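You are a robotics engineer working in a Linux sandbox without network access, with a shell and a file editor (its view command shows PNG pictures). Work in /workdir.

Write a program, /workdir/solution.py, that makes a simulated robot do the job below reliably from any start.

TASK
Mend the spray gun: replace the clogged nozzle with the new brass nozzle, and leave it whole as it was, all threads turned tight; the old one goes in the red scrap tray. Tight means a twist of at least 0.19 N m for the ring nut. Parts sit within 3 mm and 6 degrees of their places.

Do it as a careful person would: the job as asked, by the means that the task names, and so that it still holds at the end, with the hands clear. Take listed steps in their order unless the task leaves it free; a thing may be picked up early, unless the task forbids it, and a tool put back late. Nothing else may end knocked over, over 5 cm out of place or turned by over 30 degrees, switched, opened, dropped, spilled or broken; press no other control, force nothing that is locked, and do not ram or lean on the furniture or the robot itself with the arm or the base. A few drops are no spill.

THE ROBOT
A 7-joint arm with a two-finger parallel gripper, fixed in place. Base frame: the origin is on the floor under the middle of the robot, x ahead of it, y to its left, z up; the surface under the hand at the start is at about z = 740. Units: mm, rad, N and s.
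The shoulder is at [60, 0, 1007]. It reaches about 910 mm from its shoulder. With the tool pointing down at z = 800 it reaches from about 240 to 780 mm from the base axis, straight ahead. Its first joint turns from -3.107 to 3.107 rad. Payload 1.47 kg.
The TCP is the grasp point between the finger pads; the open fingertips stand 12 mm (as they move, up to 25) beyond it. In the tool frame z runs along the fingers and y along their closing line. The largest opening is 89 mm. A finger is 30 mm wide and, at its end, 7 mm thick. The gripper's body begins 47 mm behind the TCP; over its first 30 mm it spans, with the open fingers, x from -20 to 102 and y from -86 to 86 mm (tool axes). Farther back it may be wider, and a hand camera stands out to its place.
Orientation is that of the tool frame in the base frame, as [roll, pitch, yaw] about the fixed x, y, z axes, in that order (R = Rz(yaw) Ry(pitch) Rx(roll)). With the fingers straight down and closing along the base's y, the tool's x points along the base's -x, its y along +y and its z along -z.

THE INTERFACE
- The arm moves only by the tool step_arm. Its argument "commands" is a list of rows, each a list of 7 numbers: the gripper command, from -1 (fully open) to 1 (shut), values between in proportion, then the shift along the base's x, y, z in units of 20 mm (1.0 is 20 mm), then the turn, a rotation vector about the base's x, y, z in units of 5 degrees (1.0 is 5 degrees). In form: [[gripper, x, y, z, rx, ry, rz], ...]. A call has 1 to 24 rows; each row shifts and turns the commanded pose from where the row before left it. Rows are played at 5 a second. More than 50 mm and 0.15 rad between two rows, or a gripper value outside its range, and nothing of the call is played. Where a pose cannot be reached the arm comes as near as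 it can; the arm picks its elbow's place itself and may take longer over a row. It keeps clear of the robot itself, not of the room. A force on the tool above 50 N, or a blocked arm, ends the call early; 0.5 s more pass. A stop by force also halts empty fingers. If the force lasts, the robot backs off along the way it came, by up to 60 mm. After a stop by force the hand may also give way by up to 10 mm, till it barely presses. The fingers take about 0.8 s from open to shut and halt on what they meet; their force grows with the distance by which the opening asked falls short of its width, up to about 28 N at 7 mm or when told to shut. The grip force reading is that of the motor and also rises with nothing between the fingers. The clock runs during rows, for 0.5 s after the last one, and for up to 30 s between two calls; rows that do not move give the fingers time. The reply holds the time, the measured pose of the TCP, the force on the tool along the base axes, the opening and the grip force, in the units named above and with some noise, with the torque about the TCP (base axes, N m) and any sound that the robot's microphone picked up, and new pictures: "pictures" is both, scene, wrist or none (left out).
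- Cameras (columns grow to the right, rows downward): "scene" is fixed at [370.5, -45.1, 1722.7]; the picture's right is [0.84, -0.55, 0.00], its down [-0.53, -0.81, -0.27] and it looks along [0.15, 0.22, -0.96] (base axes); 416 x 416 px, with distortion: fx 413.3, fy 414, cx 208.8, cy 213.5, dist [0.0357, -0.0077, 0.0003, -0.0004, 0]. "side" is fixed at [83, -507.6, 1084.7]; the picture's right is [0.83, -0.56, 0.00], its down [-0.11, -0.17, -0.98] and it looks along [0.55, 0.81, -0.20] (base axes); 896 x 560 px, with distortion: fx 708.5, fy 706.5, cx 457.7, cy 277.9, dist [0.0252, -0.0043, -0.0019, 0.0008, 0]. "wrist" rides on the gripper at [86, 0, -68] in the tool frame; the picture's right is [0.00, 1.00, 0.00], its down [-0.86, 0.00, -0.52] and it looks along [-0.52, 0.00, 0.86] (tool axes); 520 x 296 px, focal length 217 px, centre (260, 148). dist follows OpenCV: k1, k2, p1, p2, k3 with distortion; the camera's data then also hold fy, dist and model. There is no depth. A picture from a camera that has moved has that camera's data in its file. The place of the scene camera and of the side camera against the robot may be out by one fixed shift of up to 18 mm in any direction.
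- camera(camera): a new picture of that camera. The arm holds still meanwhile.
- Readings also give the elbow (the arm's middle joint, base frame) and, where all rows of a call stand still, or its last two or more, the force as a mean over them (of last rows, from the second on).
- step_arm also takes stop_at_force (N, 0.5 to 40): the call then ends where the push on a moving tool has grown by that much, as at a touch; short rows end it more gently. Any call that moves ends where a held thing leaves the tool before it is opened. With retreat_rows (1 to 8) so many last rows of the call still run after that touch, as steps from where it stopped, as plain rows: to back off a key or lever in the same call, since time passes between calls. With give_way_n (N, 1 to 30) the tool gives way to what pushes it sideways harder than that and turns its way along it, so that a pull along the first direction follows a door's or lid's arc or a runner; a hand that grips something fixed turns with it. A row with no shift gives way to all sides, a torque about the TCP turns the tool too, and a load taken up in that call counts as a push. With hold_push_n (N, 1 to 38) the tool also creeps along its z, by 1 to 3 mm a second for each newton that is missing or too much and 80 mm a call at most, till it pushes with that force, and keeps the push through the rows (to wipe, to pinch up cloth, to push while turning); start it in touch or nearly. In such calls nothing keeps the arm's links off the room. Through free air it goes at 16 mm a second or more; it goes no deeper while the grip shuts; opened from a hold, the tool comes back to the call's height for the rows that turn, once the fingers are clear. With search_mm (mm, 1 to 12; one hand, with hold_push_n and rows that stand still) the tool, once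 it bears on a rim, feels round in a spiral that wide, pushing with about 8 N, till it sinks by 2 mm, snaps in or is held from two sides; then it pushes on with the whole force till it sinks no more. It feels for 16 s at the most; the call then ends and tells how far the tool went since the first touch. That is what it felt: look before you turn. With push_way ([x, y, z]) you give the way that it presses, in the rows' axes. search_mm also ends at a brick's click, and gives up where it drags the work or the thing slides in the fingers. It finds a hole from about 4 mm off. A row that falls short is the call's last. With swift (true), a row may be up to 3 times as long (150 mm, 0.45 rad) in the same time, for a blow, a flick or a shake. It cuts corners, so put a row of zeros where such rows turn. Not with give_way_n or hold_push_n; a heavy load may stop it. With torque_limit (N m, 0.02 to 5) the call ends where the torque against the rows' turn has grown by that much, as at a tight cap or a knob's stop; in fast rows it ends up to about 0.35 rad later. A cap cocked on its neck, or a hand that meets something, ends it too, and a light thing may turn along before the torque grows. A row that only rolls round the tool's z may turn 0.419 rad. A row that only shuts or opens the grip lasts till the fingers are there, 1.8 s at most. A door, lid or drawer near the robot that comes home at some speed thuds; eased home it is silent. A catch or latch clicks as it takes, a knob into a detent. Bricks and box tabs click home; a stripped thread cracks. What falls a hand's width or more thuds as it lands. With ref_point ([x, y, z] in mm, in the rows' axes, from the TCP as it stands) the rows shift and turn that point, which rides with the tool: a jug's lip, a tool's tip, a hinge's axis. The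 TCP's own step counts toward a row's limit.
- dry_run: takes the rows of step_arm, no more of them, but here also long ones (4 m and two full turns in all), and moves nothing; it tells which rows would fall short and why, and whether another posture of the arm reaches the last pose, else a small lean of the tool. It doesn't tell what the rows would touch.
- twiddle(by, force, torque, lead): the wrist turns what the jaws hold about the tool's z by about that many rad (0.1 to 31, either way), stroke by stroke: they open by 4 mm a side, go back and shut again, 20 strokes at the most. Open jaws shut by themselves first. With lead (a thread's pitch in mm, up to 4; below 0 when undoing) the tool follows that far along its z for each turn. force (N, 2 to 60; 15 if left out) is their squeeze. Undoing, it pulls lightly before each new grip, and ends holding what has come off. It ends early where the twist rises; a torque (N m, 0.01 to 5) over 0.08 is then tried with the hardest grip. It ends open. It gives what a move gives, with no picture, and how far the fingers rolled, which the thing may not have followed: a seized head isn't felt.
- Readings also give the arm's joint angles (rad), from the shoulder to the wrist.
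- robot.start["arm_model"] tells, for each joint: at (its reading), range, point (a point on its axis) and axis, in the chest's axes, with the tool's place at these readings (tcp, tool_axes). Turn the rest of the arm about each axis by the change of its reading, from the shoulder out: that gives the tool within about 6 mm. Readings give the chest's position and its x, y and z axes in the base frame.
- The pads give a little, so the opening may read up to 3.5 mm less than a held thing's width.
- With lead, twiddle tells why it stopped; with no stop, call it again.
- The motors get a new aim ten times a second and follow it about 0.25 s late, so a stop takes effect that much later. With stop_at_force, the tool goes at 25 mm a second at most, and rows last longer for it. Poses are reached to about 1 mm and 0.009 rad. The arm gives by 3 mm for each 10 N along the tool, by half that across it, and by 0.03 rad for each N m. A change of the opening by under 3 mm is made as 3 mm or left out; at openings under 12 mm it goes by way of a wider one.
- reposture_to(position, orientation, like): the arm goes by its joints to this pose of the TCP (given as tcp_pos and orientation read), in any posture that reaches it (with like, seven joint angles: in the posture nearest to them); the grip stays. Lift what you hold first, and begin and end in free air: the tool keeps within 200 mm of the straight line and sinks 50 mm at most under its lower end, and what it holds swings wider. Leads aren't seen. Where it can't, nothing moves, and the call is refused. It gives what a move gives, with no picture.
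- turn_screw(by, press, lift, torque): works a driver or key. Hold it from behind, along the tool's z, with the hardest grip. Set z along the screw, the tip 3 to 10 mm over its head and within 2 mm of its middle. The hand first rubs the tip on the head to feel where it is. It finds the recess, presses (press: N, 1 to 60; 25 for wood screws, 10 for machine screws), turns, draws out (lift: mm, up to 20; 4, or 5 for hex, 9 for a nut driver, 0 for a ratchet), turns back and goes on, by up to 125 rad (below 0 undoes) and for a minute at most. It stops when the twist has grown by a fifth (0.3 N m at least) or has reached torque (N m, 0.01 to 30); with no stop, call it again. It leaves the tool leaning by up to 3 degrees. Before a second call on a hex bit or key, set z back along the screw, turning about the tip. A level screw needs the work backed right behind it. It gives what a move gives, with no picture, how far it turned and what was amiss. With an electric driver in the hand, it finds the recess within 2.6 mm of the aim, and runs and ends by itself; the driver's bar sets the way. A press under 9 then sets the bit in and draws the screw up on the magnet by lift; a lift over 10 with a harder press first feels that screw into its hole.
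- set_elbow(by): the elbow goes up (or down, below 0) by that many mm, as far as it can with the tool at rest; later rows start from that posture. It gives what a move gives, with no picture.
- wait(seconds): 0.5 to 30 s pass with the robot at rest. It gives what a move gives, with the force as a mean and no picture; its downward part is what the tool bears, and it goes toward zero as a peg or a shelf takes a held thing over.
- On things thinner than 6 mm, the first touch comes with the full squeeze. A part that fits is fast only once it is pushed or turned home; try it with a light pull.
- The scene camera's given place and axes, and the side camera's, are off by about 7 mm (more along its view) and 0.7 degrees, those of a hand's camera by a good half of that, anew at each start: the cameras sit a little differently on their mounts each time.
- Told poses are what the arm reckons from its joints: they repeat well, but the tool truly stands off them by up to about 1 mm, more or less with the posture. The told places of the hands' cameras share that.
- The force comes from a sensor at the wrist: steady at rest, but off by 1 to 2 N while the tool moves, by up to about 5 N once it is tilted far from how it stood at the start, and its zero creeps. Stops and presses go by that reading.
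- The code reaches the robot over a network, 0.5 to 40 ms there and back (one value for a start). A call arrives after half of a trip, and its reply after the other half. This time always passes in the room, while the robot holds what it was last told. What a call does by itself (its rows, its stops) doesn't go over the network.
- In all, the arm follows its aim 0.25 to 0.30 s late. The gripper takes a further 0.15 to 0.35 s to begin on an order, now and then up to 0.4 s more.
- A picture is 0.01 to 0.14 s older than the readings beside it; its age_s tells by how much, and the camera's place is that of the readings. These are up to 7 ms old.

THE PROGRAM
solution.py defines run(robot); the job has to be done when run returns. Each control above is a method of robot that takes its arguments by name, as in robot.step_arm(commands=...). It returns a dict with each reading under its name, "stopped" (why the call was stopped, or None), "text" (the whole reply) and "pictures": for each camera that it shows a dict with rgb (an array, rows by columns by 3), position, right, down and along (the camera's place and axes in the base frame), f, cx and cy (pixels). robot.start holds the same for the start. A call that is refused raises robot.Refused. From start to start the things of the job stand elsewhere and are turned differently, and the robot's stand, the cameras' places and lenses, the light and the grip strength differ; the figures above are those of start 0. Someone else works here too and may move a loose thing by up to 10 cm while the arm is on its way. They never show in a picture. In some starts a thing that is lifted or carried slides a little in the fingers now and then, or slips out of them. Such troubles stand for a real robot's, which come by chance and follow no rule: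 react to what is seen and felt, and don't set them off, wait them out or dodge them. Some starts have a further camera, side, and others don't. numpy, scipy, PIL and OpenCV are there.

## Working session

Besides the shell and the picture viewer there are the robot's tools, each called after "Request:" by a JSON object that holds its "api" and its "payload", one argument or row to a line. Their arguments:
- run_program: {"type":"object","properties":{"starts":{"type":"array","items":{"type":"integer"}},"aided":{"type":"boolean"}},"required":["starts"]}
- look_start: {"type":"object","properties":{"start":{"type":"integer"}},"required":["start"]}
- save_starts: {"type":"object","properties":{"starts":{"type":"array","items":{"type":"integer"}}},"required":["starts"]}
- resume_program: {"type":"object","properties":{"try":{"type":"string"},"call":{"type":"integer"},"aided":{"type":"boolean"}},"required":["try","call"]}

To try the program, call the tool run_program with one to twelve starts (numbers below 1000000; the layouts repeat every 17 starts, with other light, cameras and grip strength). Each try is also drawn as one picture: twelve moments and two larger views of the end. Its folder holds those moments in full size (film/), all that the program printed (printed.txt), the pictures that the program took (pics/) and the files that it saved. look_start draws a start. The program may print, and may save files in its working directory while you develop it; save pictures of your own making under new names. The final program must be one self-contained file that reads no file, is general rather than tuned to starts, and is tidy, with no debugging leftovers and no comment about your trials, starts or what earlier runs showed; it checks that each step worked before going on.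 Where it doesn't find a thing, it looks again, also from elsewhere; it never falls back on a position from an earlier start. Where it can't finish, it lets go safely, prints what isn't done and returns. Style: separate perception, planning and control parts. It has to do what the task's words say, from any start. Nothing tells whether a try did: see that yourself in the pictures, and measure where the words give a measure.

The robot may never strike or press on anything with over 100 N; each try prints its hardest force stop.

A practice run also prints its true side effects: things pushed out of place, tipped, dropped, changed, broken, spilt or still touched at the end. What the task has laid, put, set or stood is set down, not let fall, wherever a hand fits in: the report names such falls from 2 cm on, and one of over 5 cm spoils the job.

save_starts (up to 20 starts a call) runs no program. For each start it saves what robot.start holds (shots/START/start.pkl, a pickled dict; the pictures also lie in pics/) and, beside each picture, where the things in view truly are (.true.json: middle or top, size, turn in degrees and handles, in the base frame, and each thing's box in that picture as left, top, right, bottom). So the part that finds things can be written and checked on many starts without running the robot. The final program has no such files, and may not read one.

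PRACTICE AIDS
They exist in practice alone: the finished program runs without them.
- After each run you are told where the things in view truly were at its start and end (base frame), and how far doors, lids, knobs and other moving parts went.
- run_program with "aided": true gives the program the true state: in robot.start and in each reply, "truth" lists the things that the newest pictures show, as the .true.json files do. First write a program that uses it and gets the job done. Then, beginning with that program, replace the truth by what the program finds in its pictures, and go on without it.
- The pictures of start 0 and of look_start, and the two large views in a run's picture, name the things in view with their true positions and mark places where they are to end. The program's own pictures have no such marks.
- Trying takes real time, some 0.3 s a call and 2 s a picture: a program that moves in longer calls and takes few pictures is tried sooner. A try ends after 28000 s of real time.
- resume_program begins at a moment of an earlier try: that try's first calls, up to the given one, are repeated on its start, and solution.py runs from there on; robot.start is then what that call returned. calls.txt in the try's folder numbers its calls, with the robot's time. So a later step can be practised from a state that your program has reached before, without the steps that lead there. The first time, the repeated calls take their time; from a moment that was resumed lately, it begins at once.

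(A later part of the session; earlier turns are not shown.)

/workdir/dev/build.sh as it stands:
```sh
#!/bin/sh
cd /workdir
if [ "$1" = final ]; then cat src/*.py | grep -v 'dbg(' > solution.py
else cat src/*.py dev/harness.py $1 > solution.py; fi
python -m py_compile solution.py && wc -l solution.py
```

```bash
cd /workdir && cat src/10_models.py; sed -n 1,4p src/20_view.py; sed -n 64,200p src/20_view.py; cat src/22_fit.py; tail -12 src/00_head.py | cat -A | tail -5
```

```text
# ============================================================================
# Models
# ============================================================================

def circle(radius, z, spacing):
    """Points, tangents and outward directions around the z axis."""
    angles = np.linspace(0, 2 * math.pi, max(12, int(6.3 * radius / spacing)), endpoint=False)
    out = np.column_stack([np.cos(angles), np.sin(angles), 0 * angles])
    return radius * out + z * UP, np.cross(UP, out), out


class Solid:
    """A simple solid of one colour, within the box low..high of its own frame `place`."""

    def __init__(self, colour, low, high, place):
        self.colour, self.low, self.high = colour, np.array(low, float), np.array(high, float)
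        self.place = place or Pose.upright((0, 0, 0))

    def raised(self, by):
        solid = copy.copy(self)
        solid.place = self.place.shifted(by * UP)
        return solid

    def gap(self, points):
        """Signed distance from the solid, near enough, of points in its own frame.  A mere edge has no body."""
        return np.full(points.shape[:-1], np.inf)

    def hides(self, points, eye, margin):
        """Whether the solid, grown by `margin`, lies between each point and the eye."""
        way = eye - points + 1e-9
        first, second = (self.low - margin - points) / way, (self.high + margin - points) / way
        enter = np.maximum(np.minimum(first, second).max(-1), 0)
        leave = np.minimum(np.maximum(first, second).min(-1), 1)
        hidden = enter < leave
        shares = enter[hidden, None] + (leave - enter)[hidden, None] * np.linspace(0.02, 0.98, 25)
        along = points[hidden, None] + shares[..., None] * way[hidden, None]
        hidden[hidden] = (self.gap(along) < margin).any(-1)
        return hidden


class Block(Solid):
    """A box whose edges are rounded with the radius `fillet`."""

    def __init__(self, colour, middle, size, pitch=0.0, fillet=0.0):
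        half = np.array(size, float) / 2
        super().__init__(colour, -half, half, Pose(np.array(middle, float), turn([0, pitch, 0])))
        self.fillet = fillet

    def gap(self, points):
        beyond = np.abs(points) - self.high + self.fillet
        return np.linalg.norm(np.maximum(beyond, 0), axis=-1) + np.minimum(beyond.max(-1), 0) - self.fillet

    def outline(self, eye, spacing):
        """Rows of point, tangent and outward direction along the outline seen from `eye`."""
        rows = []
        for k, (s, t) in itertools.product(range(3), itertools.product((-1, 1), repeat=2)):
            along, first, second = np.eye(3)[k], s * np.eye(3)[k - 1], t * np.eye(3)[k - 2]
            middle = (first + second) * self.high
            if ((eye - middle) @ first) * ((eye - middle) @ second) < 0:
                out = unit(np.cross(along, eye - middle))
                middle += self.fillet * (out * np.sign(out @ (first + second)) - first - second)
                count, reach = math.ceil(2 * self.high[k] / spacing), 0.92 * self.high[k] - self.fillet / 2
                rows += [[middle + share * reach * along, along, first + second]
                         for share in (np.arange(count) + 0.5) / count * 2 - 1]
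        return np.array(rows).reshape(-1, 3, 3)


class Turned(Solid):
    """A solid of revolution: `profile` lists (radius, z) upwards."""

    def __init__(self, colour, profile, place=None):
        self.profile = np.array(profile, float)
        radius = self.profile[:, 0].max()
        super().__init__(colour, (-radius, -radius, profile[0][1]), (radius, radius, profile[-1][1]), place)

    def gap(self, points):
        radius, z = np.hypot(points[..., 0], points[..., 1]), points[..., 2]
        aside = radius - np.interp(z, self.profile[:, 1], self.profile[:, 0])
        beyond = np.maximum(self.low[2] - z, z - self.high[2])
        return np.hypot(np.maximum(aside, 0), np.maximum(beyond, 0)) + np.minimum(np.maximum(aside, beyond), 0)

    def outline(self, eye, spacing):
        """Rows of point, tangent and outward direction along the outline seen from `eye`."""
        steps = np.diff(self.profile, axis=0)
        normals = np.vstack([[0, -1], unit(steps[:, ::-1] * [1, -1]), [0, 1]])
        rows = []
        for (radius, z), below, above in zip(self.profile, normals, normals[1:]):
            if below[0] * above[1] - below[1] * above[0] > 0:
                points, tangents, out = circle(radius, z, spacing)
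                faces = [n[0] * out + n[1] * UP for n in (below, above)]
                rim = ((eye - points) * faces[0]).sum(1) * ((eye - points) * faces[1]).sum(1) < 0
                rows += list(np.stack([points, tangents, faces[0] + faces[1]], 1)[rim])
        for (radius, z), step, (n_out, n_up) in zip(self.profile, steps, normals[1:]):
            cosine = (radius * n_out + (z - eye[2]) * n_up) / (n_out * math.hypot(*eye[:2]) + 1e-9)
            count = round(np.linalg.norm(step) / spacing)
            for side in (-1, 1) if abs(cosine) < 1 else ():
                out = heading(bearing(eye) + side * math.acos(cosine))
                along = step[0] * out + step[1] * UP
                rows += [[radius * out + z * UP + (k + 0.5) / count * along, unit(along), n_out * out + n_up * UP]
                         for k in range(count)]
        return np.array(rows).reshape(-1, 3, 3)


class Rim(Solid):
    """A round edge in a face that looks up, or down with `facing` = -1."""

    def __init__(self, colour, radius, middle, facing=1):
        place = Pose(np.array(middle, float), np.diag([1.0, facing, facing]))
        super().__init__(colour, (0, 0, 0), (0, 0, 0), place)
        self.radius = radius

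    def outline(self, eye, spacing):
        return np.stack(circle(self.radius, 0.0, min(spacing, 2.0)), 1) if eye[2] > 0 else np.zeros((0, 3, 3))


@dataclass(eq=False)
class Model:
    """A thing made of solids; its origin is the middle of its foot."""
    name: str
    solids: list
    spacing: float = 2.0

    def gap(self, pose, points):
        return np.min([s.gap((pose * s.place).undo(points)) for s in self.solids], axis=0)

    def hides(self, pose, points, eye, margin):
        hidden = np.zeros(len(points), bool)
        for solid in self.solids:
            frame = pose * solid.place
            hidden |= solid.hides(frame.undo(points), frame.undo(eye), margin)
        return hidden

    def outline(self, pose, eye):
        """Points, tangents, outward directions and colours of the edges that can be seen from `eye`."""
        parts, colours = [], []
        for solid in self.solids:
            frame = pose * solid.place
            rows = solid.outline(frame.undo(eye), self.spacing) @ frame.R.T
            rows[:, 0] += frame.p
            parts.append(rows)
            colours += [solid.colour] * len(rows)
        rows = np.concatenate(parts)
        seen = ~self.hides(pose, rows[:, 0], eye, -0.3)
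        return rows[seen, 0], rows[seen, 1], rows[seen, 2], np.array(colours)[seen]


# ============================================================================
# Perception
# ============================================================================


def disc(radius):
    return cv2.getStructuringElement(cv2.MORPH_ELLIPSE, (2 * radius + 1, 2 * radius + 1))


def opened(mask, radius):
    return cv2.morphologyEx(mask.astype(np.uint8), cv2.MORPH_OPEN, disc(radius)) > 0


def grown(mask, radius):
    return cv2.dilate(mask.astype(np.uint8), disc(radius)) > 0


def ramp(value, low, high):
    return np.clip((value - low) / (high - low), 0, 1).astype(np.float32)


class Colours:
    """Soft colour classes (0 to 1) of a picture, relative to the bench's wood in it."""

    def __init__(self, rgb):
        self.log = np.log(cv2.GaussianBlur(rgb, (0, 0), 0.7) + 10)
        red, green, blue = np.moveaxis(self.log, -1, 0)
        warm, yellow, light = red - green, green - blue, self.log.mean(-1)
        likely = (warm > 0.02) & (warm < 0.45) & (yellow > 0.12) & (yellow < 0.65) & (light > 4.2)
        if likely.mean() < 0.02:
            likely = np.ones_like(likely)
        warm, yellow, light = (c - np.median(c[likely]) for c in (warm, yellow, light))
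        self.green = ramp(warm, -0.25, -0.40) * ramp(yellow, -0.42, -0.32)
        self.blue = ramp(yellow, -0.48, -0.64) * ramp(warm, -0.25, -0.42)
        self.red = ramp(warm, 0.28, 0.48) * ramp(yellow, 0.05, -0.10)
        self.brass = ramp(yellow, 0.14, 0.36) * ramp(warm, -0.22, -0.12)
        self.black = ramp(light, -0.85, -1.25) * (1 - self.blue) * (1 - self.brass) * (1 - self.red)
        self.beige = ramp(np.abs(warm + 0.04), 0.30, 0.20) * ramp(np.abs(yellow + 0.08), 0.38, 0.28) * (1 - self.black)
        self.changed = np.zeros_like(light)
        self.wood = (ramp(np.abs(warm), 0.22, 0.14) * ramp(yellow, -0.24, -0.16)
                     * ramp(yellow, 0.32, 0.22) * ramp(light, -1.0, -0.75))


def mark_changes(view, earlier, level):
    """Marks the beige things in a view that an earlier one from the same place doesn't show.  Shadows count little."""
    pixels = np.dstack(np.meshgrid(np.arange(view.size[0]), np.arange(view.size[1])))
    before = earlier.project(view.on_level(pixels, level))
    usable = earlier.clear & ~grown(np.maximum(earlier.colours.black, earlier.colours.blue) > 0.5, 2)
    valid = view.clear & (sample(usable.astype(np.float32), before) > 0.99) & earlier.shows(before, 6)
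    change = cv2.GaussianBlur(view.colours.log - sample(earlier.colours.log, before), (0, 0), 1.0)
    change -= np.median(change[valid], axis=0)
    change -= cv2.GaussianBlur(np.clip(change, -0.08, 0.08) * valid[..., None], (0, 0), 15)
    lighter = change.mean(-1)
    size = np.max([lighter, -0.4 * lighter, 1.5 * np.ptp(change, axis=-1)], axis=0)
    view.colours.changed = ramp(cv2.GaussianBlur(size, (0, 0), 1.2), 0.06, 0.16) * valid * view.colours.beige
    return view


class EdgeEvidence:
    """For the outline points of a posed model in one view: how much edge there is at each offset."""

    def __init__(self, model, pose, view, screens, reach):
        eye = view.camera.p
        points, tangents, outward, colours = model.outline(pose, eye)
        self.total = len(points)
        seen = view.shows(view.project(points))
        if view.tool is not None:
            screens = [*screens, (fingers(view.width), view.tool)]
        for other, place in screens:
            seen &= ~other.hides(place, points, eye, 1.0)
        self.view, self.points, colours = view, points[seen], colours[seen]
        self.pixels = view.project(self.points)
        side = unit(np.cross(tangents[seen], eye - self.points))
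        side *= np.sign((side * outward[seen]).sum(1, keepdims=True))
        self.normals = unit(view.project(self.points + side) - self.pixels)
        offsets = np.arange(-reach - 3, reach + 3.1, 0.5)
        line = self.pixels[:, None] + offsets[:, None] * self.normals[:, None]
        self.offsets = offsets[6:-6]
        self.strength = np.zeros((len(line), len(self.offsets)))
        if len(line):
            self.strength = self.steps(line) * self.colour_gate(line, colours) * view.shows(line[:, 6:-6], 1)

    def steps(self, line):
        """Changes along the lines, with colour counting more than brightness."""
        rgb = ndimage.gaussian_filter1d(sample(self.view.rgb, line), 1.2, axis=1)
        change = (rgb[:, 7:-5] - rgb[:, 5:-7]) / (ndimage.uniform_filter1d(rgb, 12, axis=1)[:, 6:-6] + 20)
        grey = change.mean(-1, keepdims=True)
        power = grey[..., 0] ** 2 + 3 * ((change - grey) ** 2).sum(-1)
        crest = power / (ndimage.maximum_filter1d(power, 9, axis=1) + 1e-9)
        return power / (power + 0.07 ** 2) * crest ** 2

    def colour_gate(self, line, colours):
        """High where a solid's colour lies inside the offset and not outside it, where the bench is beige too."""
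        gate = np.full((len(line), len(self.offsets)), 0.5)
        for colour in set(colours) - {"plain"}:
            mine = colours == colour
            share = sample(getattr(self.view.colours, colour), line[mine])
            inside = np.maximum(share[:, :-12], share[:, 3:-9])
            outside = np.minimum(share[:, 12:], share[:, 9:-3]) * (0.55 if colour == "beige" else 1)
            gate[mine] = 0.08 + 0.92 * np.clip(1.5 * (inside - outside), 0, 1)
        return gate

    def shift(self, moved_points):
        return ((self.view.project(moved_points) - self.pixels) * self.normals).sum(-1)

    def pull(self, at, blur):
        """The offsets that the edges near `at` draw the points to, and the trust in them."""
        weights = self.strength * np.exp(-0.5 * ((self.offsets - at[:, None]) / blur) ** 2)
        mass = weights.sum(1) + 1e-9
        return (weights * self.offsets).sum(1) / mass, mass / (mass + 1.0)

    def support(self):
        return self.strength[:, np.abs(self.offsets) <= 0.5].max(1) if len(self.points) else np.zeros(0)


@dataclass
class Fit:
    pose: Pose
    support: float   # how well the outline in view lies on edges of the right colour, 0 to 1
    seen: float      # the share of the outline that is in view


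def freedom(shift=(0, 0, 0), swing=(0, 0, 0), axes=np.eye(3)):
    """The ways in which a pose may be off: one row of shift and rotation vector for each spread given."""
    ways = np.kron(np.eye(2), axes.T) * np.array([*shift, *swing], float)[:, None]
    return ways[ways.any(1)]


def fit_model(model, start, views, ways, reach=10, screens=(), pivot=18.0):
    """Moves a model from `start`, in the given ways, till its outline lies on the edges in the views."""
    centre = start.apply(pivot * UP)

    def posed(amounts):
        twist = amounts @ ways
        rotation = turn(twist[3:])
        return Pose(centre + twist[:3] + rotation @ (start.p - centre), rotation @ start.R)

    amounts = np.zeros(len(ways))
    for span in (reach, max(reach / 2, 4), 3, 3):
        pose = posed(amounts)
        evidence = [EdgeEvidence(model, pose, view, screens, math.ceil(span)) for view in views]
        evidence = [e for e in evidence if len(e.points)]
        if not evidence:
            return Fit(start, 0.0, 0.0)
        nudges = [posed(amounts + 0.01 * way) * pose.inverse() for way in np.eye(len(ways))]
        slopes = [np.column_stack([e.shift(nudge.apply(e.points)) / 0.01 for nudge in nudges]) for e in evidence]
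        step = np.zeros(len(ways))
        for blur in np.geomspace(span / 2, max(span / 6, 0.8), 10):
            matrix, vector = np.eye(len(ways)), -amounts
            for e, slope in zip(evidence, slopes):
                target, trust = e.pull(slope @ step, blur)
                weighted = slope.T * trust / blur
                matrix, vector = matrix + weighted @ slope, vector + weighted @ target
            step = np.linalg.solve(matrix, vector)
        amounts = amounts + step
    return rate(model, posed(amounts), views, screens)


def misfit(model, pose, views, screens):
    """The mean distance in pixels from the model's silhouette to the strongest edges near it."""
    offsets, trusts = [], []
    for view in views:
        edges = EdgeEvidence(model, pose, view, screens, 3)
        outer = ~model.hides(pose, view.camera.p + 500 * view.rays(edges.pixels + edges.normals), view.camera.p, 0.0)
        edges.strength **= 3
        offset, trust = edges.pull(np.zeros(len(outer)), 5.0)
        offsets += list(np.abs(offset[outer]))
        trusts += list(trust[outer])
    return np.dot(offsets, trusts) / (sum(trusts) + 1e-9)


def rate(model, pose, views, screens=()):
    evidence = [EdgeEvidence(model, pose, view, screens, 3) for view in views]
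    support = np.concatenate([e.support() for e in evidence])
    return Fit(pose, support.sum() / (len(support) + 5), len(support) / max(sum(e.total for e in evidence), 1))


def yaw_and_tilt(axes):$
    yaw = math.atan2(axes[0, 1], -axes[1, 1])$
    return yaw, math.atan2(axes[:, 2] @ heading(yaw), -axes[2, 2])$
$
$
```

Request:
{"api": "run_program", "payload": {
  "starts": [200,201,202,203,204,205,206,207,208,209,210,211],
  "aided": false
}}

```text
start 200: the program ran to its end; ended at 447 s after 192 calls; force stops 0; side effects: gun ring on the floor; picture: runs/029_start200/film.png
truly, at the start (base frame, mm): plaster spray gun middle [568.0, 190.0, 818.0], turned -52.0 degrees; brass nozzle middle [539.0, 408.0, 751.0], turned 114.0 degrees; air cap middle [543.0, 222.0, 914.0], turned -52.0 degrees; ring nut middle [543.0, 222.0, 893.0], turned -52.0 degrees; clogged nozzle middle [543.0, 222.0, 902.0], turned -52.0 degrees; gun scrap top [603.0, -14.0, 744.0], turned -83.0 degrees; spares board middle [600.0, 442.0, 751.0], turned -68.0 degrees
truly, at the end (base frame, mm): plaster spray gun middle [568.0, 190.0, 818.0], turned -52.0 degrees; brass nozzle middle [539.0, 408.0, 751.0], turned 114.0 degrees; air cap middle [543.0, 222.0, 914.0], turned -52.0 degrees; ring nut middle [398.0, -38.0, 11.0], turned -85.0 degrees; gun scrap top [603.0, -14.0, 744.0], turned -83.0 degrees; spray gun leaflet middle [866.0, 161.0, 873.0], turned -82.0 degrees; red scrap tray middle [603.0, -14.0, 752.0], turned -83.0 degrees; spares board middle [600.0, 442.0, 751.0], turned -68.0 degrees
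the ring nut has slipped out; putting that right
stopping: the ring nut can't be found
not done: the clogged nozzle isn't in the tray; the brass nozzle isn't on the gun; the air cap and the ring nut aren't both in place; the ring nut isn't tight

start 201: the program ran to its end; ended at 382 s after 191 calls; force stops 0; side effects: none; picture: runs/029_start201/film.png
truly, at the start (base frame, mm): plaster spray gun middle [519.0, 157.0, 818.0], turned -90.0 degrees; brass nozzle middle [554.0, 348.0, 758.0], turned 131.0 degrees; air cap middle [519.0, 197.0, 914.0], turned -90.0 degrees; ring nut middle [519.0, 197.0, 893.0], turned -90.0 degrees; clogged nozzle middle [519.0, 197.0, 902.0], turned -90.0 degrees; gun scrap top [548.0, -73.0, 744.0], turned -121.0 degrees
truly, at the end (base frame, mm): plaster spray gun middle [519.0, 157.0, 818.0], turned -90.0 degrees; brass nozzle middle [519.0, 198.0, 902.0], turned 78.0 degrees; air cap middle [519.0, 198.0, 914.0], turned -90.0 degrees; ring nut middle [519.0, 197.0, 893.0], turned 161.0 degrees; clogged nozzle middle [549.0, -73.0, 762.0], turned -120.0 degrees; gun scrap top [548.0, -73.0, 744.0], turned -121.0 degrees; red scrap tray middle [548.0, -73.0, 752.0], turned -121.0 degrees; blue work shorts middle [744.0, -326.0, 773.0], its own corners (two of the hem, then the upper outer ends) [[734.0, -372.0, 741.0], [863.0, -363.0, 741.0], [862.0, -259.0, 746.0], [714.0, -233.0, 742.0]], the middle of its top edge [820.0, -306.0, 741.0], 18% lying open; spray gun leaflet middle [877.0, 114.0, 873.0], turned -101.0 degrees
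the spray gun is mended

start 202: the program ran to its end; ended at 385 s after 195 calls; force stops 0; side effects: none; picture: runs/029_start202/film.png
truly, at the start (base frame, mm): plaster spray gun middle [683.0, -59.0, 818.0], turned -52.0 degrees; brass nozzle middle [582.0, 238.0, 758.0], turned 10.0 degrees; air cap middle [658.0, -27.0, 914.0], turned -52.0 degrees; ring nut middle [658.0, -27.0, 893.0], turned -52.0 degrees; clogged nozzle middle [658.0, -27.0, 902.0], turned -52.0 degrees; gun scrap top [621.0, -281.0, 744.0], turned -86.0 degrees
truly, at the end (base frame, mm): plaster spray gun middle [683.0, -59.0, 818.0], turned -52.0 degrees; brass nozzle middle [658.0, -28.0, 902.0], turned 7.0 degrees; air cap middle [658.0, -27.0, 914.0], turned -51.0 degrees; ring nut middle [658.0, -27.0, 893.0], turned 108.0 degrees; clogged nozzle middle [621.0, -281.0, 762.0], turned -82.0 degrees; gun scrap top [621.0, -281.0, 744.0], turned -86.0 degrees; red scrap tray middle [621.0, -281.0, 752.0], turned -86.0 degrees; spray gun leaflet middle [926.0, -173.0, 873.0], turned -91.0 degrees; blue work shorts middle [794.0, -527.0, 773.0], its own corners (two of the hem, then the upper outer ends) [[784.0, -572.0, 741.0], [913.0, -563.0, 741.0], [912.0, -459.0, 746.0], [764.0, -433.0, 742.0]], the middle of its top edge [870.0, -506.0, 741.0], 18% lying open
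the spray gun is mended

start 203: the program ran to its end; ended at 401 s after 208 calls; force stops 0; side effects: none; picture: runs/029_start203/film.png
truly, at the start (base frame, mm): plaster spray gun middle [547.0, 150.0, 818.0], turned -130.0 degrees; brass nozzle middle [659.0, 324.0, 758.0], turned -163.0 degrees; air cap middle [573.0, 182.0, 914.0], turned -130.0 degrees; ring nut middle [573.0, 182.0, 893.0], turned -130.0 degrees; clogged nozzle middle [573.0, 182.0, 902.0], turned -130.0 degrees; gun scrap top [565.0, -67.0, 744.0], turned -85.0 degrees
truly, at the end (base frame, mm): plaster spray gun middle [547.0, 150.0, 818.0], turned -130.0 degrees; brass nozzle middle [573.0, 181.0, 902.0], turned -134.0 degrees; air cap middle [573.0, 182.0, 914.0], turned -130.0 degrees; ring nut middle [573.0, 182.0, 893.0], turned 164.0 degrees; clogged nozzle middle [564.0, -68.0, 762.0], turned -161.0 degrees; gun scrap top [565.0, -67.0, 744.0], turned -85.0 degrees; red scrap tray middle [565.0, -67.0, 752.0], turned -85.0 degrees; blue work shorts middle [794.0, -327.0, 773.0], its own corners (two of the hem, then the upper outer ends) [[784.0, -372.0, 741.0], [913.0, -363.0, 741.0], [912.0, -259.0, 746.0], [764.0, -233.0, 742.0]], the middle of its top edge [870.0, -306.0, 741.0], 18% lying open
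the clogged nozzle has slipped out; putting that right
the spray gun is mended

start 204: the program ran to its end; ended at 387 s after 194 calls; force stops 0; side effects: none; picture: runs/029_start204/film.png
truly, at the start (base frame, mm): plaster spray gun middle [517.0, 159.0, 818.0], turned -79.0 degrees; brass nozzle middle [545.0, 429.0, 758.0], turned 88.0 degrees; air cap middle [510.0, 198.0, 914.0], turned -79.0 degrees; ring nut middle [510.0, 198.0, 893.0], turned -79.0 degrees; clogged nozzle middle [510.0, 198.0, 902.0], turned -79.0 degrees; gun scrap top [587.0, -76.0, 744.0], turned -80.0 degrees; red scrap tray middle [587.0, -76.0, 752.0], turned -80.0 degrees
truly, at the end (base frame, mm): plaster spray gun middle [517.0, 159.0, 818.0], turned -79.0 degrees; brass nozzle middle [510.0, 198.0, 902.0], turned 48.0 degrees; air cap middle [510.0, 199.0, 914.0], turned -79.0 degrees; ring nut middle [510.0, 198.0, 893.0], turned -157.0 degrees; clogged nozzle middle [588.0, -74.0, 762.0], turned -139.0 degrees; gun scrap top [587.0, -76.0, 744.0], turned -80.0 degrees; red scrap tray middle [587.0, -76.0, 752.0], turned -80.0 degrees; blue work shorts middle [744.0, -327.0, 773.0], its own corners (two of the hem, then the upper outer ends) [[734.0, -372.0, 741.0], [863.0, -363.0, 741.0], [862.0, -259.0, 746.0], [714.0, -233.0, 742.0]], the middle of its top edge [820.0, -306.0, 741.0], 18% lying open; spray gun leaflet middle [882.0, 157.0, 873.0], turned -85.0 degrees
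the spray gun is mended

start 205: the program ran to its end; ended at 767 s after 349 calls; force stops 0; side effects: none; picture: runs/029_start205/film.png
truly, at the start (base frame, mm): plaster spray gun middle [428.0, -522.0, 818.0], turned -132.0 degrees; brass nozzle middle [567.0, -313.0, 758.0], turned -98.0 degrees; air cap middle [456.0, -492.0, 914.0], turned -132.0 degrees; ring nut middle [456.0, -492.0, 893.0], turned -132.0 degrees; clogged nozzle middle [456.0, -492.0, 902.0], turned -132.0 degrees; gun scrap top [123.0, -592.0, 744.0], turned -114.0 degrees; spares board middle [511.0, -291.0, 751.0], turned -134.0 degrees
truly, at the end (base frame, mm): plaster spray gun middle [428.0, -522.0, 818.0], turned -132.0 degrees; brass nozzle middle [456.0, -493.0, 902.0], turned -70.0 degrees; air cap middle [456.0, -492.0, 914.0], turned -133.0 degrees; ring nut middle [456.0, -492.0, 893.0], turned 170.0 degrees; clogged nozzle middle [120.0, -592.0, 762.0], turned 162.0 degrees; gun scrap top [123.0, -592.0, 744.0], turned -114.0 degrees; red scrap tray middle [123.0, -592.0, 752.0], turned -114.0 degrees; blue work shorts middle [119.0, -934.0, 773.0], its own corners (two of the hem, then the upper outer ends) [[79.0, -958.0, 741.0], [177.0, -1044.0, 741.0], [250.0, -969.0, 746.0], [164.0, -846.0, 742.0]], the middle of its top edge [187.0, -973.0, 741.0], 18% lying open
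the brass nozzle has slipped out; putting that right
the air cap has slipped out; putting that right
the air cap has slipped out; putting that right
the ring nut has slipped out; putting that right
the spray gun is mended

start 206: the program ran to its end; ended at 433 s after 214 calls; force stops 0; side effects: none; picture: runs/029_start206/film.png
truly, at the start (base frame, mm): plaster spray gun middle [592.0, 417.0, 818.0], turned -45.0 degrees; brass nozzle middle [394.0, 462.0, 758.0], turned 15.0 degrees; air cap middle [563.0, 445.0, 914.0], turned -45.0 degrees; ring nut middle [563.0, 445.0, 893.0], turned -45.0 degrees; clogged nozzle middle [563.0, 445.0, 902.0], turned -45.0 degrees; gun scrap top [691.0, 156.0, 744.0], turned -17.0 degrees; red scrap tray middle [691.0, 156.0, 752.0], turned -17.0 degrees
truly, at the end (base frame, mm): plaster spray gun middle [592.0, 417.0, 818.0], turned -45.0 degrees; brass nozzle middle [563.0, 445.0, 902.0], turned -47.0 degrees; air cap middle [563.0, 445.0, 914.0], turned -45.0 degrees; ring nut middle [563.0, 445.0, 893.0], turned -136.0 degrees; clogged nozzle middle [690.0, 154.0, 762.0], turned -75.0 degrees; gun scrap top [691.0, 156.0, 744.0], turned -17.0 degrees; red scrap tray middle [691.0, 156.0, 752.0], turned -17.0 degrees; blue work shorts middle [1005.0, 119.0, 773.0], its own corners (two of the hem, then the upper outer ends) [[1029.0, 80.0, 741.0], [1114.0, 177.0, 741.0], [1040.0, 251.0, 746.0], [917.0, 164.0, 742.0]], the middle of its top edge [1043.0, 187.0, 741.0], 18% lying open
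the brass nozzle isn't where it was; putting that right
the spray gun is mended

start 207: the program ran to its end; ended at 411 s after 202 calls; force stops 0; side effects: none; picture: runs/029_start207/film.png
truly, at the start (base frame, mm): plaster spray gun middle [525.0, 132.0, 818.0], turned -69.0 degrees; brass nozzle middle [559.0, 345.0, 768.0], turned 34.0 degrees; air cap middle [511.0, 170.0, 914.0], turned -69.0 degrees; ring nut middle [511.0, 170.0, 893.0], turned -69.0 degrees; clogged nozzle middle [511.0, 170.0, 902.0], turned -69.0 degrees; gun scrap top [596.0, -131.0, 744.0], turned -88.0 degrees
truly, at the end (base frame, mm): plaster spray gun middle [525.0, 132.0, 818.0], turned -69.0 degrees; brass nozzle middle [511.0, 169.0, 902.0], turned 20.0 degrees; air cap middle [512.0, 170.0, 914.0], turned -69.0 degrees; ring nut middle [511.0, 170.0, 893.0], turned -178.0 degrees; clogged nozzle middle [598.0, -130.0, 762.0], turned -99.0 degrees; gun scrap top [596.0, -131.0, 744.0], turned -88.0 degrees; red scrap tray middle [596.0, -131.0, 752.0], turned -88.0 degrees; blue work shorts middle [744.0, -327.0, 773.0], its own corners (two of the hem, then the upper outer ends) [[734.0, -372.0, 741.0], [863.0, -363.0, 741.0], [862.0, -259.0, 746.0], [714.0, -233.0, 742.0]], the middle of its top edge [820.0, -306.0, 741.0], 18% lying open; spray gun leaflet middle [863.0, 151.0, 873.0], turned -96.0 degrees
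the spray gun is mended

start 208: the program ran to its end; ended at 390 s after 196 calls; force stops 0; side effects: none; picture: runs/029_start208/film.png
truly, at the start (base frame, mm): plaster spray gun middle [427.0, 363.0, 818.0], turned -73.0 degrees; brass nozzle middle [261.0, 544.0, 758.0], turned -45.0 degrees; air cap middle [416.0, 401.0, 914.0], turned -73.0 degrees; ring nut middle [416.0, 401.0, 893.0], turned -73.0 degrees; clogged nozzle middle [416.0, 401.0, 902.0], turned -73.0 degrees; gun scrap top [616.0, 241.0, 744.0], turned -51.0 degrees; spares board middle [322.0, 569.0, 751.0], turned -45.0 degrees
truly, at the end (base frame, mm): plaster spray gun middle [427.0, 363.0, 818.0], turned -73.0 degrees; brass nozzle middle [416.0, 402.0, 902.0], turned -67.0 degrees; air cap middle [416.0, 401.0, 914.0], turned -77.0 degrees; ring nut middle [415.0, 401.0, 893.0], turned -142.0 degrees; clogged nozzle middle [617.0, 243.0, 762.0], turned -133.0 degrees; gun scrap top [616.0, 241.0, 744.0], turned -51.0 degrees; red scrap tray middle [616.0, 241.0, 752.0], turned -51.0 degrees; blue work shorts middle [934.0, 190.0, 773.0], its own corners (two of the hem, then the upper outer ends) [[958.0, 150.0, 741.0], [1044.0, 248.0, 741.0], [969.0, 321.0, 746.0], [846.0, 235.0, 742.0]], the middle of its top edge [973.0, 258.0, 741.0], 18% lying open
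the spray gun is mended

start 209: the program ran to its end; ended at 528 s after 262 calls; force stops 0; side effects: none; picture: runs/029_start209/film.png
truly, at the start (base frame, mm): plaster spray gun middle [498.0, -182.0, 818.0], turned -160.0 degrees; brass nozzle middle [638.0, 50.0, 751.0], turned -102.0 degrees; air cap middle [536.0, -168.0, 914.0], turned -160.0 degrees; ring nut middle [536.0, -168.0, 893.0], turned -160.0 degrees; clogged nozzle middle [536.0, -168.0, 902.0], turned -160.0 degrees; gun scrap top [555.0, -435.0, 744.0], turned -90.0 degrees; red scrap tray middle [555.0, -435.0, 752.0], turned -90.0 degrees
truly, at the end (base frame, mm): plaster spray gun middle [498.0, -182.0, 818.0], turned -160.0 degrees; brass nozzle middle [536.0, -168.0, 902.0], turned -118.0 degrees; air cap middle [536.0, -169.0, 914.0], turned -160.0 degrees; ring nut middle [536.0, -168.0, 893.0], turned 136.0 degrees; clogged nozzle middle [556.0, -434.0, 762.0], turned 165.0 degrees; gun scrap top [555.0, -435.0, 744.0], turned -90.0 degrees; red scrap tray middle [555.0, -435.0, 752.0], turned -90.0 degrees; blue work shorts middle [744.0, -676.0, 773.0], its own corners (two of the hem, then the upper outer ends) [[734.0, -722.0, 741.0], [863.0, -713.0, 741.0], [862.0, -609.0, 746.0], [714.0, -583.0, 742.0]], the middle of its top edge [820.0, -656.0, 741.0], 18% lying open; spray gun leaflet middle [894.0, -232.0, 873.0], turned -87.0 degrees
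the air cap doesn't sit right; putting that right
the air cap doesn't sit right; putting that right
the spray gun is mended

start 210: the program ran to its end; ended at 384 s after 196 calls; force stops 0; side effects: none; picture: runs/029_start210/film.png
truly, at the start (base frame, mm): plaster spray gun middle [640.0, 231.0, 818.0], turned -123.0 degrees; brass nozzle middle [555.0, 459.0, 758.0], turned -75.0 degrees; air cap middle [662.0, 265.0, 914.0], turned -123.0 degrees; ring nut middle [662.0, 265.0, 893.0], turned -123.0 degrees; clogged nozzle middle [662.0, 265.0, 902.0], turned -123.0 degrees; gun scrap top [569.0, 29.0, 744.0], turned -90.0 degrees; red scrap tray middle [569.0, 29.0, 752.0], turned -90.0 degrees
truly, at the end (base frame, mm): plaster spray gun middle [640.0, 231.0, 818.0], turned -123.0 degrees; brass nozzle middle [662.0, 265.0, 902.0], turned -94.0 degrees; air cap middle [662.0, 266.0, 914.0], turned -124.0 degrees; ring nut middle [662.0, 265.0, 893.0], turned -162.0 degrees; clogged nozzle middle [568.0, 32.0, 762.0], turned -154.0 degrees; gun scrap top [569.0, 28.0, 744.0], turned -90.0 degrees; red scrap tray middle [569.0, 28.0, 752.0], turned -90.0 degrees; blue work shorts middle [744.0, -227.0, 773.0], its own corners (two of the hem, then the upper outer ends) [[734.0, -272.0, 741.0], [863.0, -263.0, 741.0], [862.0, -159.0, 746.0], [714.0, -133.0, 742.0]], the middle of its top edge [820.0, -206.0, 741.0], 18% lying open; spray gun leaflet middle [876.0, 217.0, 873.0], turned -87.0 degrees
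the spray gun is mended

start 211: the program ran to its end; ended at 416 s after 202 calls; force stops 0; side effects: none; picture: runs/029_start211/film.png
truly, at the start (base frame, mm): plaster spray gun middle [547.0, 184.0, 818.0], turned -153.0 degrees; brass nozzle middle [607.0, 401.0, 758.0], turned -63.0 degrees; air cap middle [583.0, 203.0, 914.0], turned -153.0 degrees; ring nut middle [583.0, 203.0, 893.0], turned -153.0 degrees; clogged nozzle middle [583.0, 203.0, 902.0], turned -153.0 degrees; gun scrap top [587.0, -26.0, 744.0], turned -90.0 degrees
truly, at the end (base frame, mm): plaster spray gun middle [547.0, 184.0, 818.0], turned -153.0 degrees; brass nozzle middle [583.0, 202.0, 902.0], turned -78.0 degrees; air cap middle [583.0, 202.0, 914.0], turned -152.0 degrees; ring nut middle [583.0, 203.0, 893.0], turned -164.0 degrees; clogged nozzle middle [587.0, -26.0, 762.0], turned -176.0 degrees; gun scrap top [588.0, -26.0, 744.0], turned -90.0 degrees; red scrap tray middle [588.0, -26.0, 752.0], turned -90.0 degrees; spray gun leaflet middle [847.0, 151.0, 873.0], turned -77.0 degrees; blue work shorts middle [744.0, -277.0, 773.0], its own corners (two of the hem, then the upper outer ends) [[734.0, -322.0, 741.0], [863.0, -313.0, 741.0], [862.0, -209.0, 746.0], [714.0, -183.0, 742.0]], the middle of its top edge [820.0, -256.0, 741.0], 18% lying open
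the air cap isn't where it was; putting that right
the spray gun is mended
```

View /workdir/runs/029_start200/film.png

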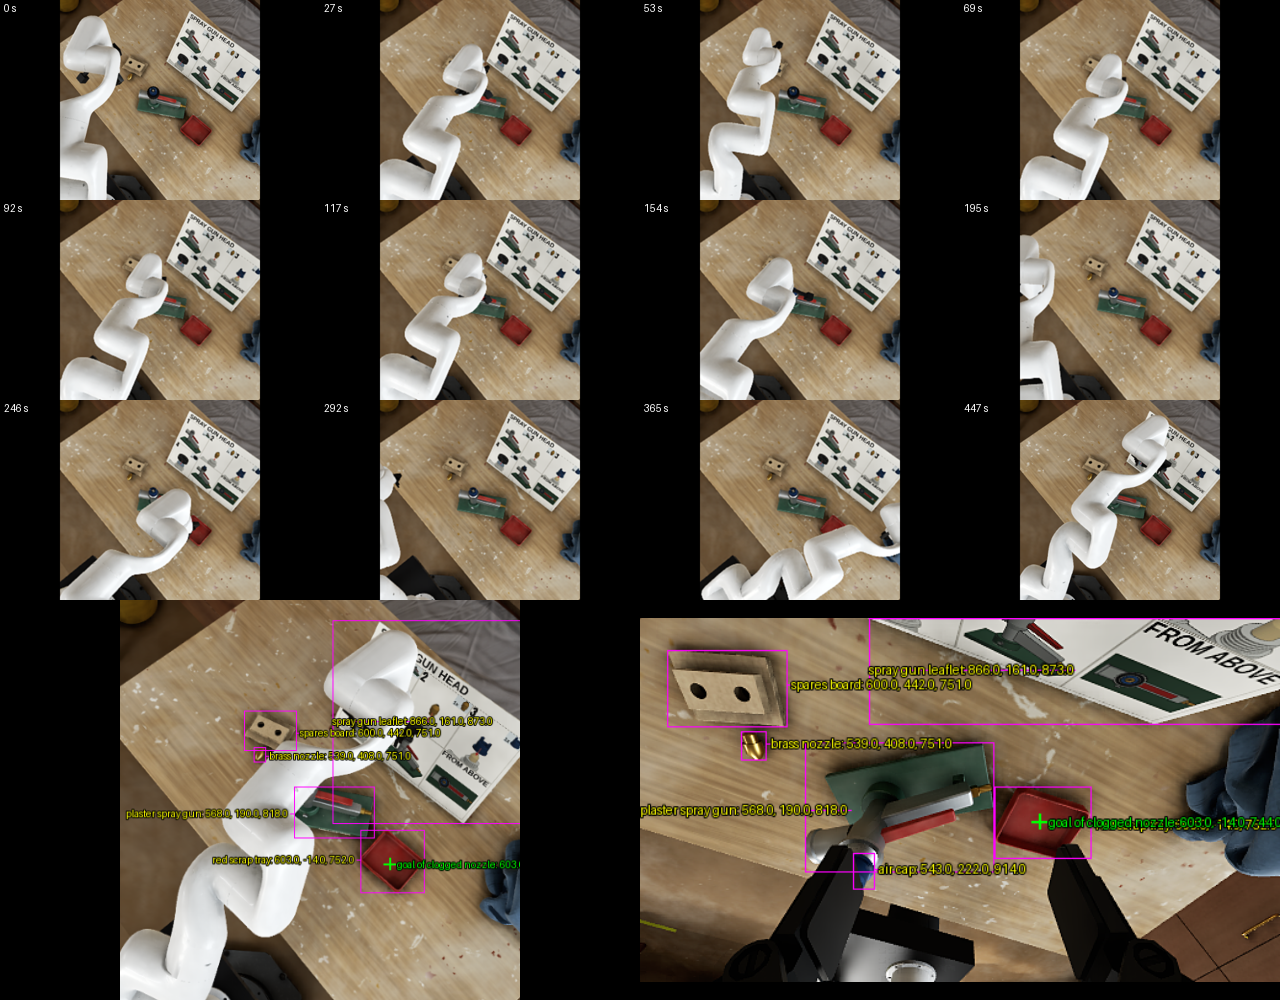

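```bash
cd /workdir && ls runs/029_start200 runs/029_start200/pics | head -60; sed -n 55,80p runs/029_start200/calls.txt | cut -c1-260
```

```text
runs/029_start200:
calls.txt
film
film.png
pics
printed.txt
solution.py

runs/029_start200/pics:
000_scene.json
000_scene.png
000_side.json
000_side.png
000_wrist.json
000_wrist.png
002_wrist.json
002_wrist.png
003_scene.json
003_scene.png
006_wrist.json
006_wrist.png
009_wrist.json
009_wrist.png
011_wrist.json
011_wrist.png
014_wrist.json
014_wrist.png
016_wrist.json
016_wrist.png
019_wrist.json
019_wrist.png
021_wrist.json
021_wrist.png
024_wrist.json
024_wrist.png
027_wrist.json
027_wrist.png
029_wrist.json
029_wrist.png
034_wrist.json
034_wrist.png
091_wrist.json
091_wrist.png
093_wrist.json
093_wrist.png
096_wrist.json
096_wrist.png
098_wrist.json
098_wrist.png
102_wrist.json
102_wrist.png
104_wrist.json
104_wrist.png
107_wrist.json
107_wrist.png
109_wrist.json
109_wrist.png
111_wrist.json
111_wrist.png
114_wrist.json
55 102.6 s step_arm
56 105.2 s step_arm
57 107.1 s step_arm
58 109.7 s step_arm
59 110.8 s step_arm
60 111.6 s step_arm
61 112.8 s step_arm
62 115.4 s step_arm
63 117.3 s step_arm
64 119.9 s step_arm
65 121.1 s step_arm
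66 124.9 s step_arm
67 126.6 s step_arm
68 128.2 s step_arm
69 133.6 s step_arm
70 135.0 s step_arm
71 135.8 s step_arm
72 139.6 s step_arm
73 140.4 s step_arm
74 144.4 s step_arm
75 145.2 s step_arm
76 149.0 s step_arm
77 149.8 s step_arm
78 153.8 s step_arm
79 156.6 s step_arm
80 157.4 s step_arm
```

```bash
cd /workdir && cp solution.py dev/final_029.py && dev/build.sh && sed -n 80,95p runs/029_start200/calls.txt
```

```text
2066 solution.py
80 157.4 s step_arm
81 160.6 s step_arm
82 161.4 s step_arm
83 164.6 s step_arm
84 165.4 s step_arm
85 168.6 s step_arm
86 169.4 s step_arm
87 172.6 s step_arm
88 173.4 s step_arm
89 179.0 s step_arm
90 179.8 s step_arm
91 183.6 s step_arm
92 184.4 s step_arm
93 189.9 s step_arm
94 195.3 s step_arm
95 196.1 s step_arm
```

Request:
{"api": "run_program", "payload": {
  "starts": [200,208,209],
  "aided": true
}}

```text
start 200: the program ran to its end; ended at 559 s after 238 calls; force stops 0; side effects: gun nozzle on the floor; picture: runs/030_start200/film.png
truly, at the start (base frame, mm): plaster spray gun middle [568.0, 190.0, 818.0], turned -52.0 degrees; brass nozzle middle [539.0, 408.0, 751.0], turned 114.0 degrees; air cap middle [543.0, 222.0, 914.0], turned -52.0 degrees; ring nut middle [543.0, 222.0, 893.0], turned -52.0 degrees; clogged nozzle middle [543.0, 222.0, 902.0], turned -52.0 degrees; gun scrap top [603.0, -14.0, 744.0], turned -83.0 degrees; spares board middle [600.0, 442.0, 751.0], turned -68.0 degrees
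truly, at the end (base frame, mm): plaster spray gun middle [568.0, 190.0, 818.0], turned -52.0 degrees; brass nozzle middle [118.0, 295.0, 11.0], turned 113.0 degrees; air cap middle [414.0, 325.0, 758.0], turned 8.0 degrees; ring nut middle [415.0, 150.0, 751.0], turned -129.0 degrees; clogged nozzle middle [603.0, -15.0, 762.0], turned -82.0 degrees; gun scrap top [603.0, -14.0, 744.0], turned -83.0 degrees; blue work shorts middle [794.0, -277.0, 773.0], its own corners (two of the hem, then the upper outer ends) [[784.0, -322.0, 741.0], [913.0, -313.0, 741.0], [912.0, -209.0, 746.0], [764.0, -183.0, 742.0]], the middle of its top edge [870.0, -256.0, 741.0], 18% lying open; red scrap tray middle [603.0, -14.0, 752.0], turned -83.0 degrees

start 208: the program ran to its end; ended at 395 s after 194 calls; force stops 0; side effects: none; picture: runs/030_start208/film.png
truly, at the start (base frame, mm): plaster spray gun middle [427.0, 363.0, 818.0], turned -73.0 degrees; brass nozzle middle [261.0, 544.0, 758.0], turned -45.0 degrees; air cap middle [416.0, 401.0, 914.0], turned -73.0 degrees; ring nut middle [416.0, 401.0, 893.0], turned -73.0 degrees; clogged nozzle middle [416.0, 401.0, 902.0], turned -73.0 degrees; gun scrap top [616.0, 241.0, 744.0], turned -51.0 degrees; spares board middle [322.0, 569.0, 751.0], turned -45.0 degrees
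truly, at the end (base frame, mm): plaster spray gun middle [427.0, 363.0, 818.0], turned -73.0 degrees; brass nozzle middle [416.0, 402.0, 902.0], turned -83.0 degrees; air cap middle [415.0, 402.0, 914.0], turned -73.0 degrees; ring nut middle [415.0, 401.0, 893.0], turned -137.0 degrees; clogged nozzle middle [616.0, 243.0, 762.0], turned -103.0 degrees; gun scrap top [616.0, 241.0, 744.0], turned -51.0 degrees; red scrap tray middle [616.0, 241.0, 752.0], turned -51.0 degrees; blue work shorts middle [934.0, 190.0, 773.0], its own corners (two of the hem, then the upper outer ends) [[958.0, 150.0, 741.0], [1044.0, 248.0, 741.0], [969.0, 321.0, 746.0], [846.0, 235.0, 742.0]], the middle of its top edge [973.0, 258.0, 741.0], 18% lying open

start 209: the program ran to its end; ended at 543 s after 262 calls; force stops 0; side effects: none; picture: runs/030_start209/film.png
truly, at the start (base frame, mm): plaster spray gun middle [498.0, -182.0, 818.0], turned -160.0 degrees; brass nozzle middle [638.0, 50.0, 751.0], turned -102.0 degrees; air cap middle [536.0, -168.0, 914.0], turned -160.0 degrees; ring nut middle [536.0, -168.0, 893.0], turned -160.0 degrees; clogged nozzle middle [536.0, -168.0, 902.0], turned -160.0 degrees; gun scrap top [555.0, -435.0, 744.0], turned -90.0 degrees; red scrap tray middle [555.0, -435.0, 752.0], turned -90.0 degrees
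truly, at the end (base frame, mm): plaster spray gun middle [498.0, -182.0, 818.0], turned -160.0 degrees; brass nozzle middle [536.0, -168.0, 902.0], turned 6.0 degrees; air cap middle [536.0, -168.0, 914.0], turned -160.0 degrees; ring nut middle [536.0, -168.0, 893.0], turned 174.0 degrees; clogged nozzle middle [556.0, -434.0, 762.0], turned 170.0 degrees; gun scrap top [555.0, -435.0, 744.0], turned -90.0 degrees; red scrap tray middle [555.0, -435.0, 752.0], turned -90.0 degrees; blue work shorts middle [744.0, -676.0, 773.0], its own corners (two of the hem, then the upper outer ends) [[734.0, -722.0, 741.0], [863.0, -713.0, 741.0], [862.0, -609.0, 746.0], [714.0, -583.0, 742.0]], the middle of its top edge [820.0, -656.0, 741.0], 18% lying open; spray gun leaflet middle [894.0, -232.0, 873.0], turned -87.0 degrees
```

```bash
cd /workdir && sed -n 1,200p runs/030_start200/log.txt | cut -c1-170 | grep -v "unscrew" | head -50; echo; grep -E "air cap|gun \[" runs/030_start209/log.txt | cut -c1-190 | tail -32
```

```text
[16 29s] gun [543.2 222.2 739.5] [-0.6  0.2  0. ] -52.0 0.59
[18 34s] gun [543.3 222.2 739.5] [ 0.1 -0.1  0. ] -51.7 0.53
[20 38s] gun [543.6 222.  739.5] [ 0.3 -0.2  0. ] -51.8 0.5
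[20 38s] calib [ 2.4  1.9 -1.8] 739.6220263386139 [543.4 222.2 739.9]
[24 50s] examine brass nozzle [547.  412.  739.5] 0.59
[24 50s] located brass nozzle [539.6 408.3 750.2] 89.0 -156
[27 61s] gun [543.4 222.1 739.9] [-0.  -0.1  0. ] -51.9 0.6
[68 134s] set down ring nut True [0.  0.2 0.2] 2.03 0
[74 147s] gun [543.7 222.2 739.9] [0.3 0.1 0. ] -52.0 0.54
[80 162s] set down air cap True [0.3 0.1 0.4] -0.6 0
[85 171s] gun [543.5 222.1 739.9] [-0.2 -0.1  0. ] -51.9 0.51
[91 184s] tray (array([-1.1, -0.5,  0.2]), 0.55)
[93 189s] set down clogged nozzle True [0.2 0.  0.2] -1.41 0
[97 194s] tray (array([0. , 2.2, 0. ]), 0.51)
[97 194s] scrap 1.0
[100 202s] pick moving brass nozzle [-0.9  0.1  0. ] 0.65 -0.29 0 35.99999999999995 [14.6  0. ]
[106 211s] the brass nozzle has slipped out; putting that right
[110 218s] examine brass nozzle [464.1 425.8 739.6] 0.6
[110 218s] located brass nozzle [468.2 427.2 750.5] 92.5 -156
[113 230s] pick turning brass nozzle [0.4 0.2 0. ] 0.62 -0.4 58 36.0 [10.4  0. ]
[120 243s] the brass nozzle has slipped out; putting that right
[124 251s] examine brass nozzle [417.3 404.9 739.6] None
[151 311s] examine brass nozzle [268.  -98.  739.6] None
[155 322s] examine brass nozzle [265.  -35.  739.6] None
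[160 343s] examine brass nozzle [271.  649.  739.6] None
[164 351s] examine brass nozzle [265.  625.  739.6] None
[179 388s] examine brass nozzle [292.  628.  739.6] None
[194 427s] examine brass nozzle [262.   43.  739.6] None
[198 444s] examine brass nozzle [253.  -59.  739.6] None
[203 460s] examine brass nozzle [265.  688.  739.6] None
[207 468s] examine brass nozzle [262.  652.  739.6] None
[223 510s] examine brass nozzle [301.  553.  739.6] None
[227 519s] examine brass nozzle [292.  592.  739.6] None
[231 533s] examine brass nozzle [292.  637.  739.6] None
[236 555s] examine brass nozzle [ 706.  -422.   739.6] None
[236 555s] stopping: the brass nozzle can't be found
[238 559s] not done: the brass nozzle isn't on the gun; the air cap and the ring nut aren't both in place; the ring nut isn't tight
[238 559s] END cpu 87

[16 28s] gun [ 537.5 -168.1  739.3] [-0.4 -0.3  0. ] -160.3 0.44
[18 33s] gun [ 537.2 -168.2  739.3] [-0.3 -0.1  0. ] -159.8 0.5
[20 37s] gun [ 537.3 -167.8  739.3] [0.2 0.4 0. ] -160.2 0.51
[28 62s] gun [ 537.5 -168.2  739.5] [ 0.1 -0.2  0. ] -160.1 0.52
[76 143s] gun [ 537.2 -168.3  739.5] [-0.3 -0.1  0. ] -160.1 0.51
[82 159s] set down air cap True [ 0.4 -0.1 -0.1] 0.68 0
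[87 167s] gun [ 536.3 -168.3  739.5] [-0.8 -0.   0. ] -160.1 0.48
[163 334s] gun [ 537.3 -168.   739.5] [0.9 0.3 0. ] -160.2 0.51
[176 365s] pick axial air cap [ 0.3 -0.5  0. ] 0.49 0.68 0 46.5 [61.5  0. ]
[182 376s] gun [ 536.  -168.6  739.5] [-1.4 -0.6  0. ] -160.1 0.51
[182 376s] hold air cap [-0.4 -0.  32.1] (array([-0.6,  0.1, 32. ]), -1.1, 0.42)
[184 381s] set on air cap True [ 0.2 -0.  -0. ] [-0.2 -0.1  1.1]
[185 382s] hold air cap [-0.6  0.1 32. ] (array([-0.3,  0.2, 32.2]), 0.3, 0.44)
[190 390s] head air cap [ 537.2 -168.   739.5] (array([-0.3, -0.7, -0. ]), 1.6, 2.1, 0.5)
[210 444s] gun [ 537.  -168.3  739.5] [-0.1 -0.3  0. ] -160.3 0.46
[258 527s] head air cap [ 537.3 -168.   739.5] (array([ 1.2, -0.3,  0.4]), 3.0, 1.2, 0.49)
```

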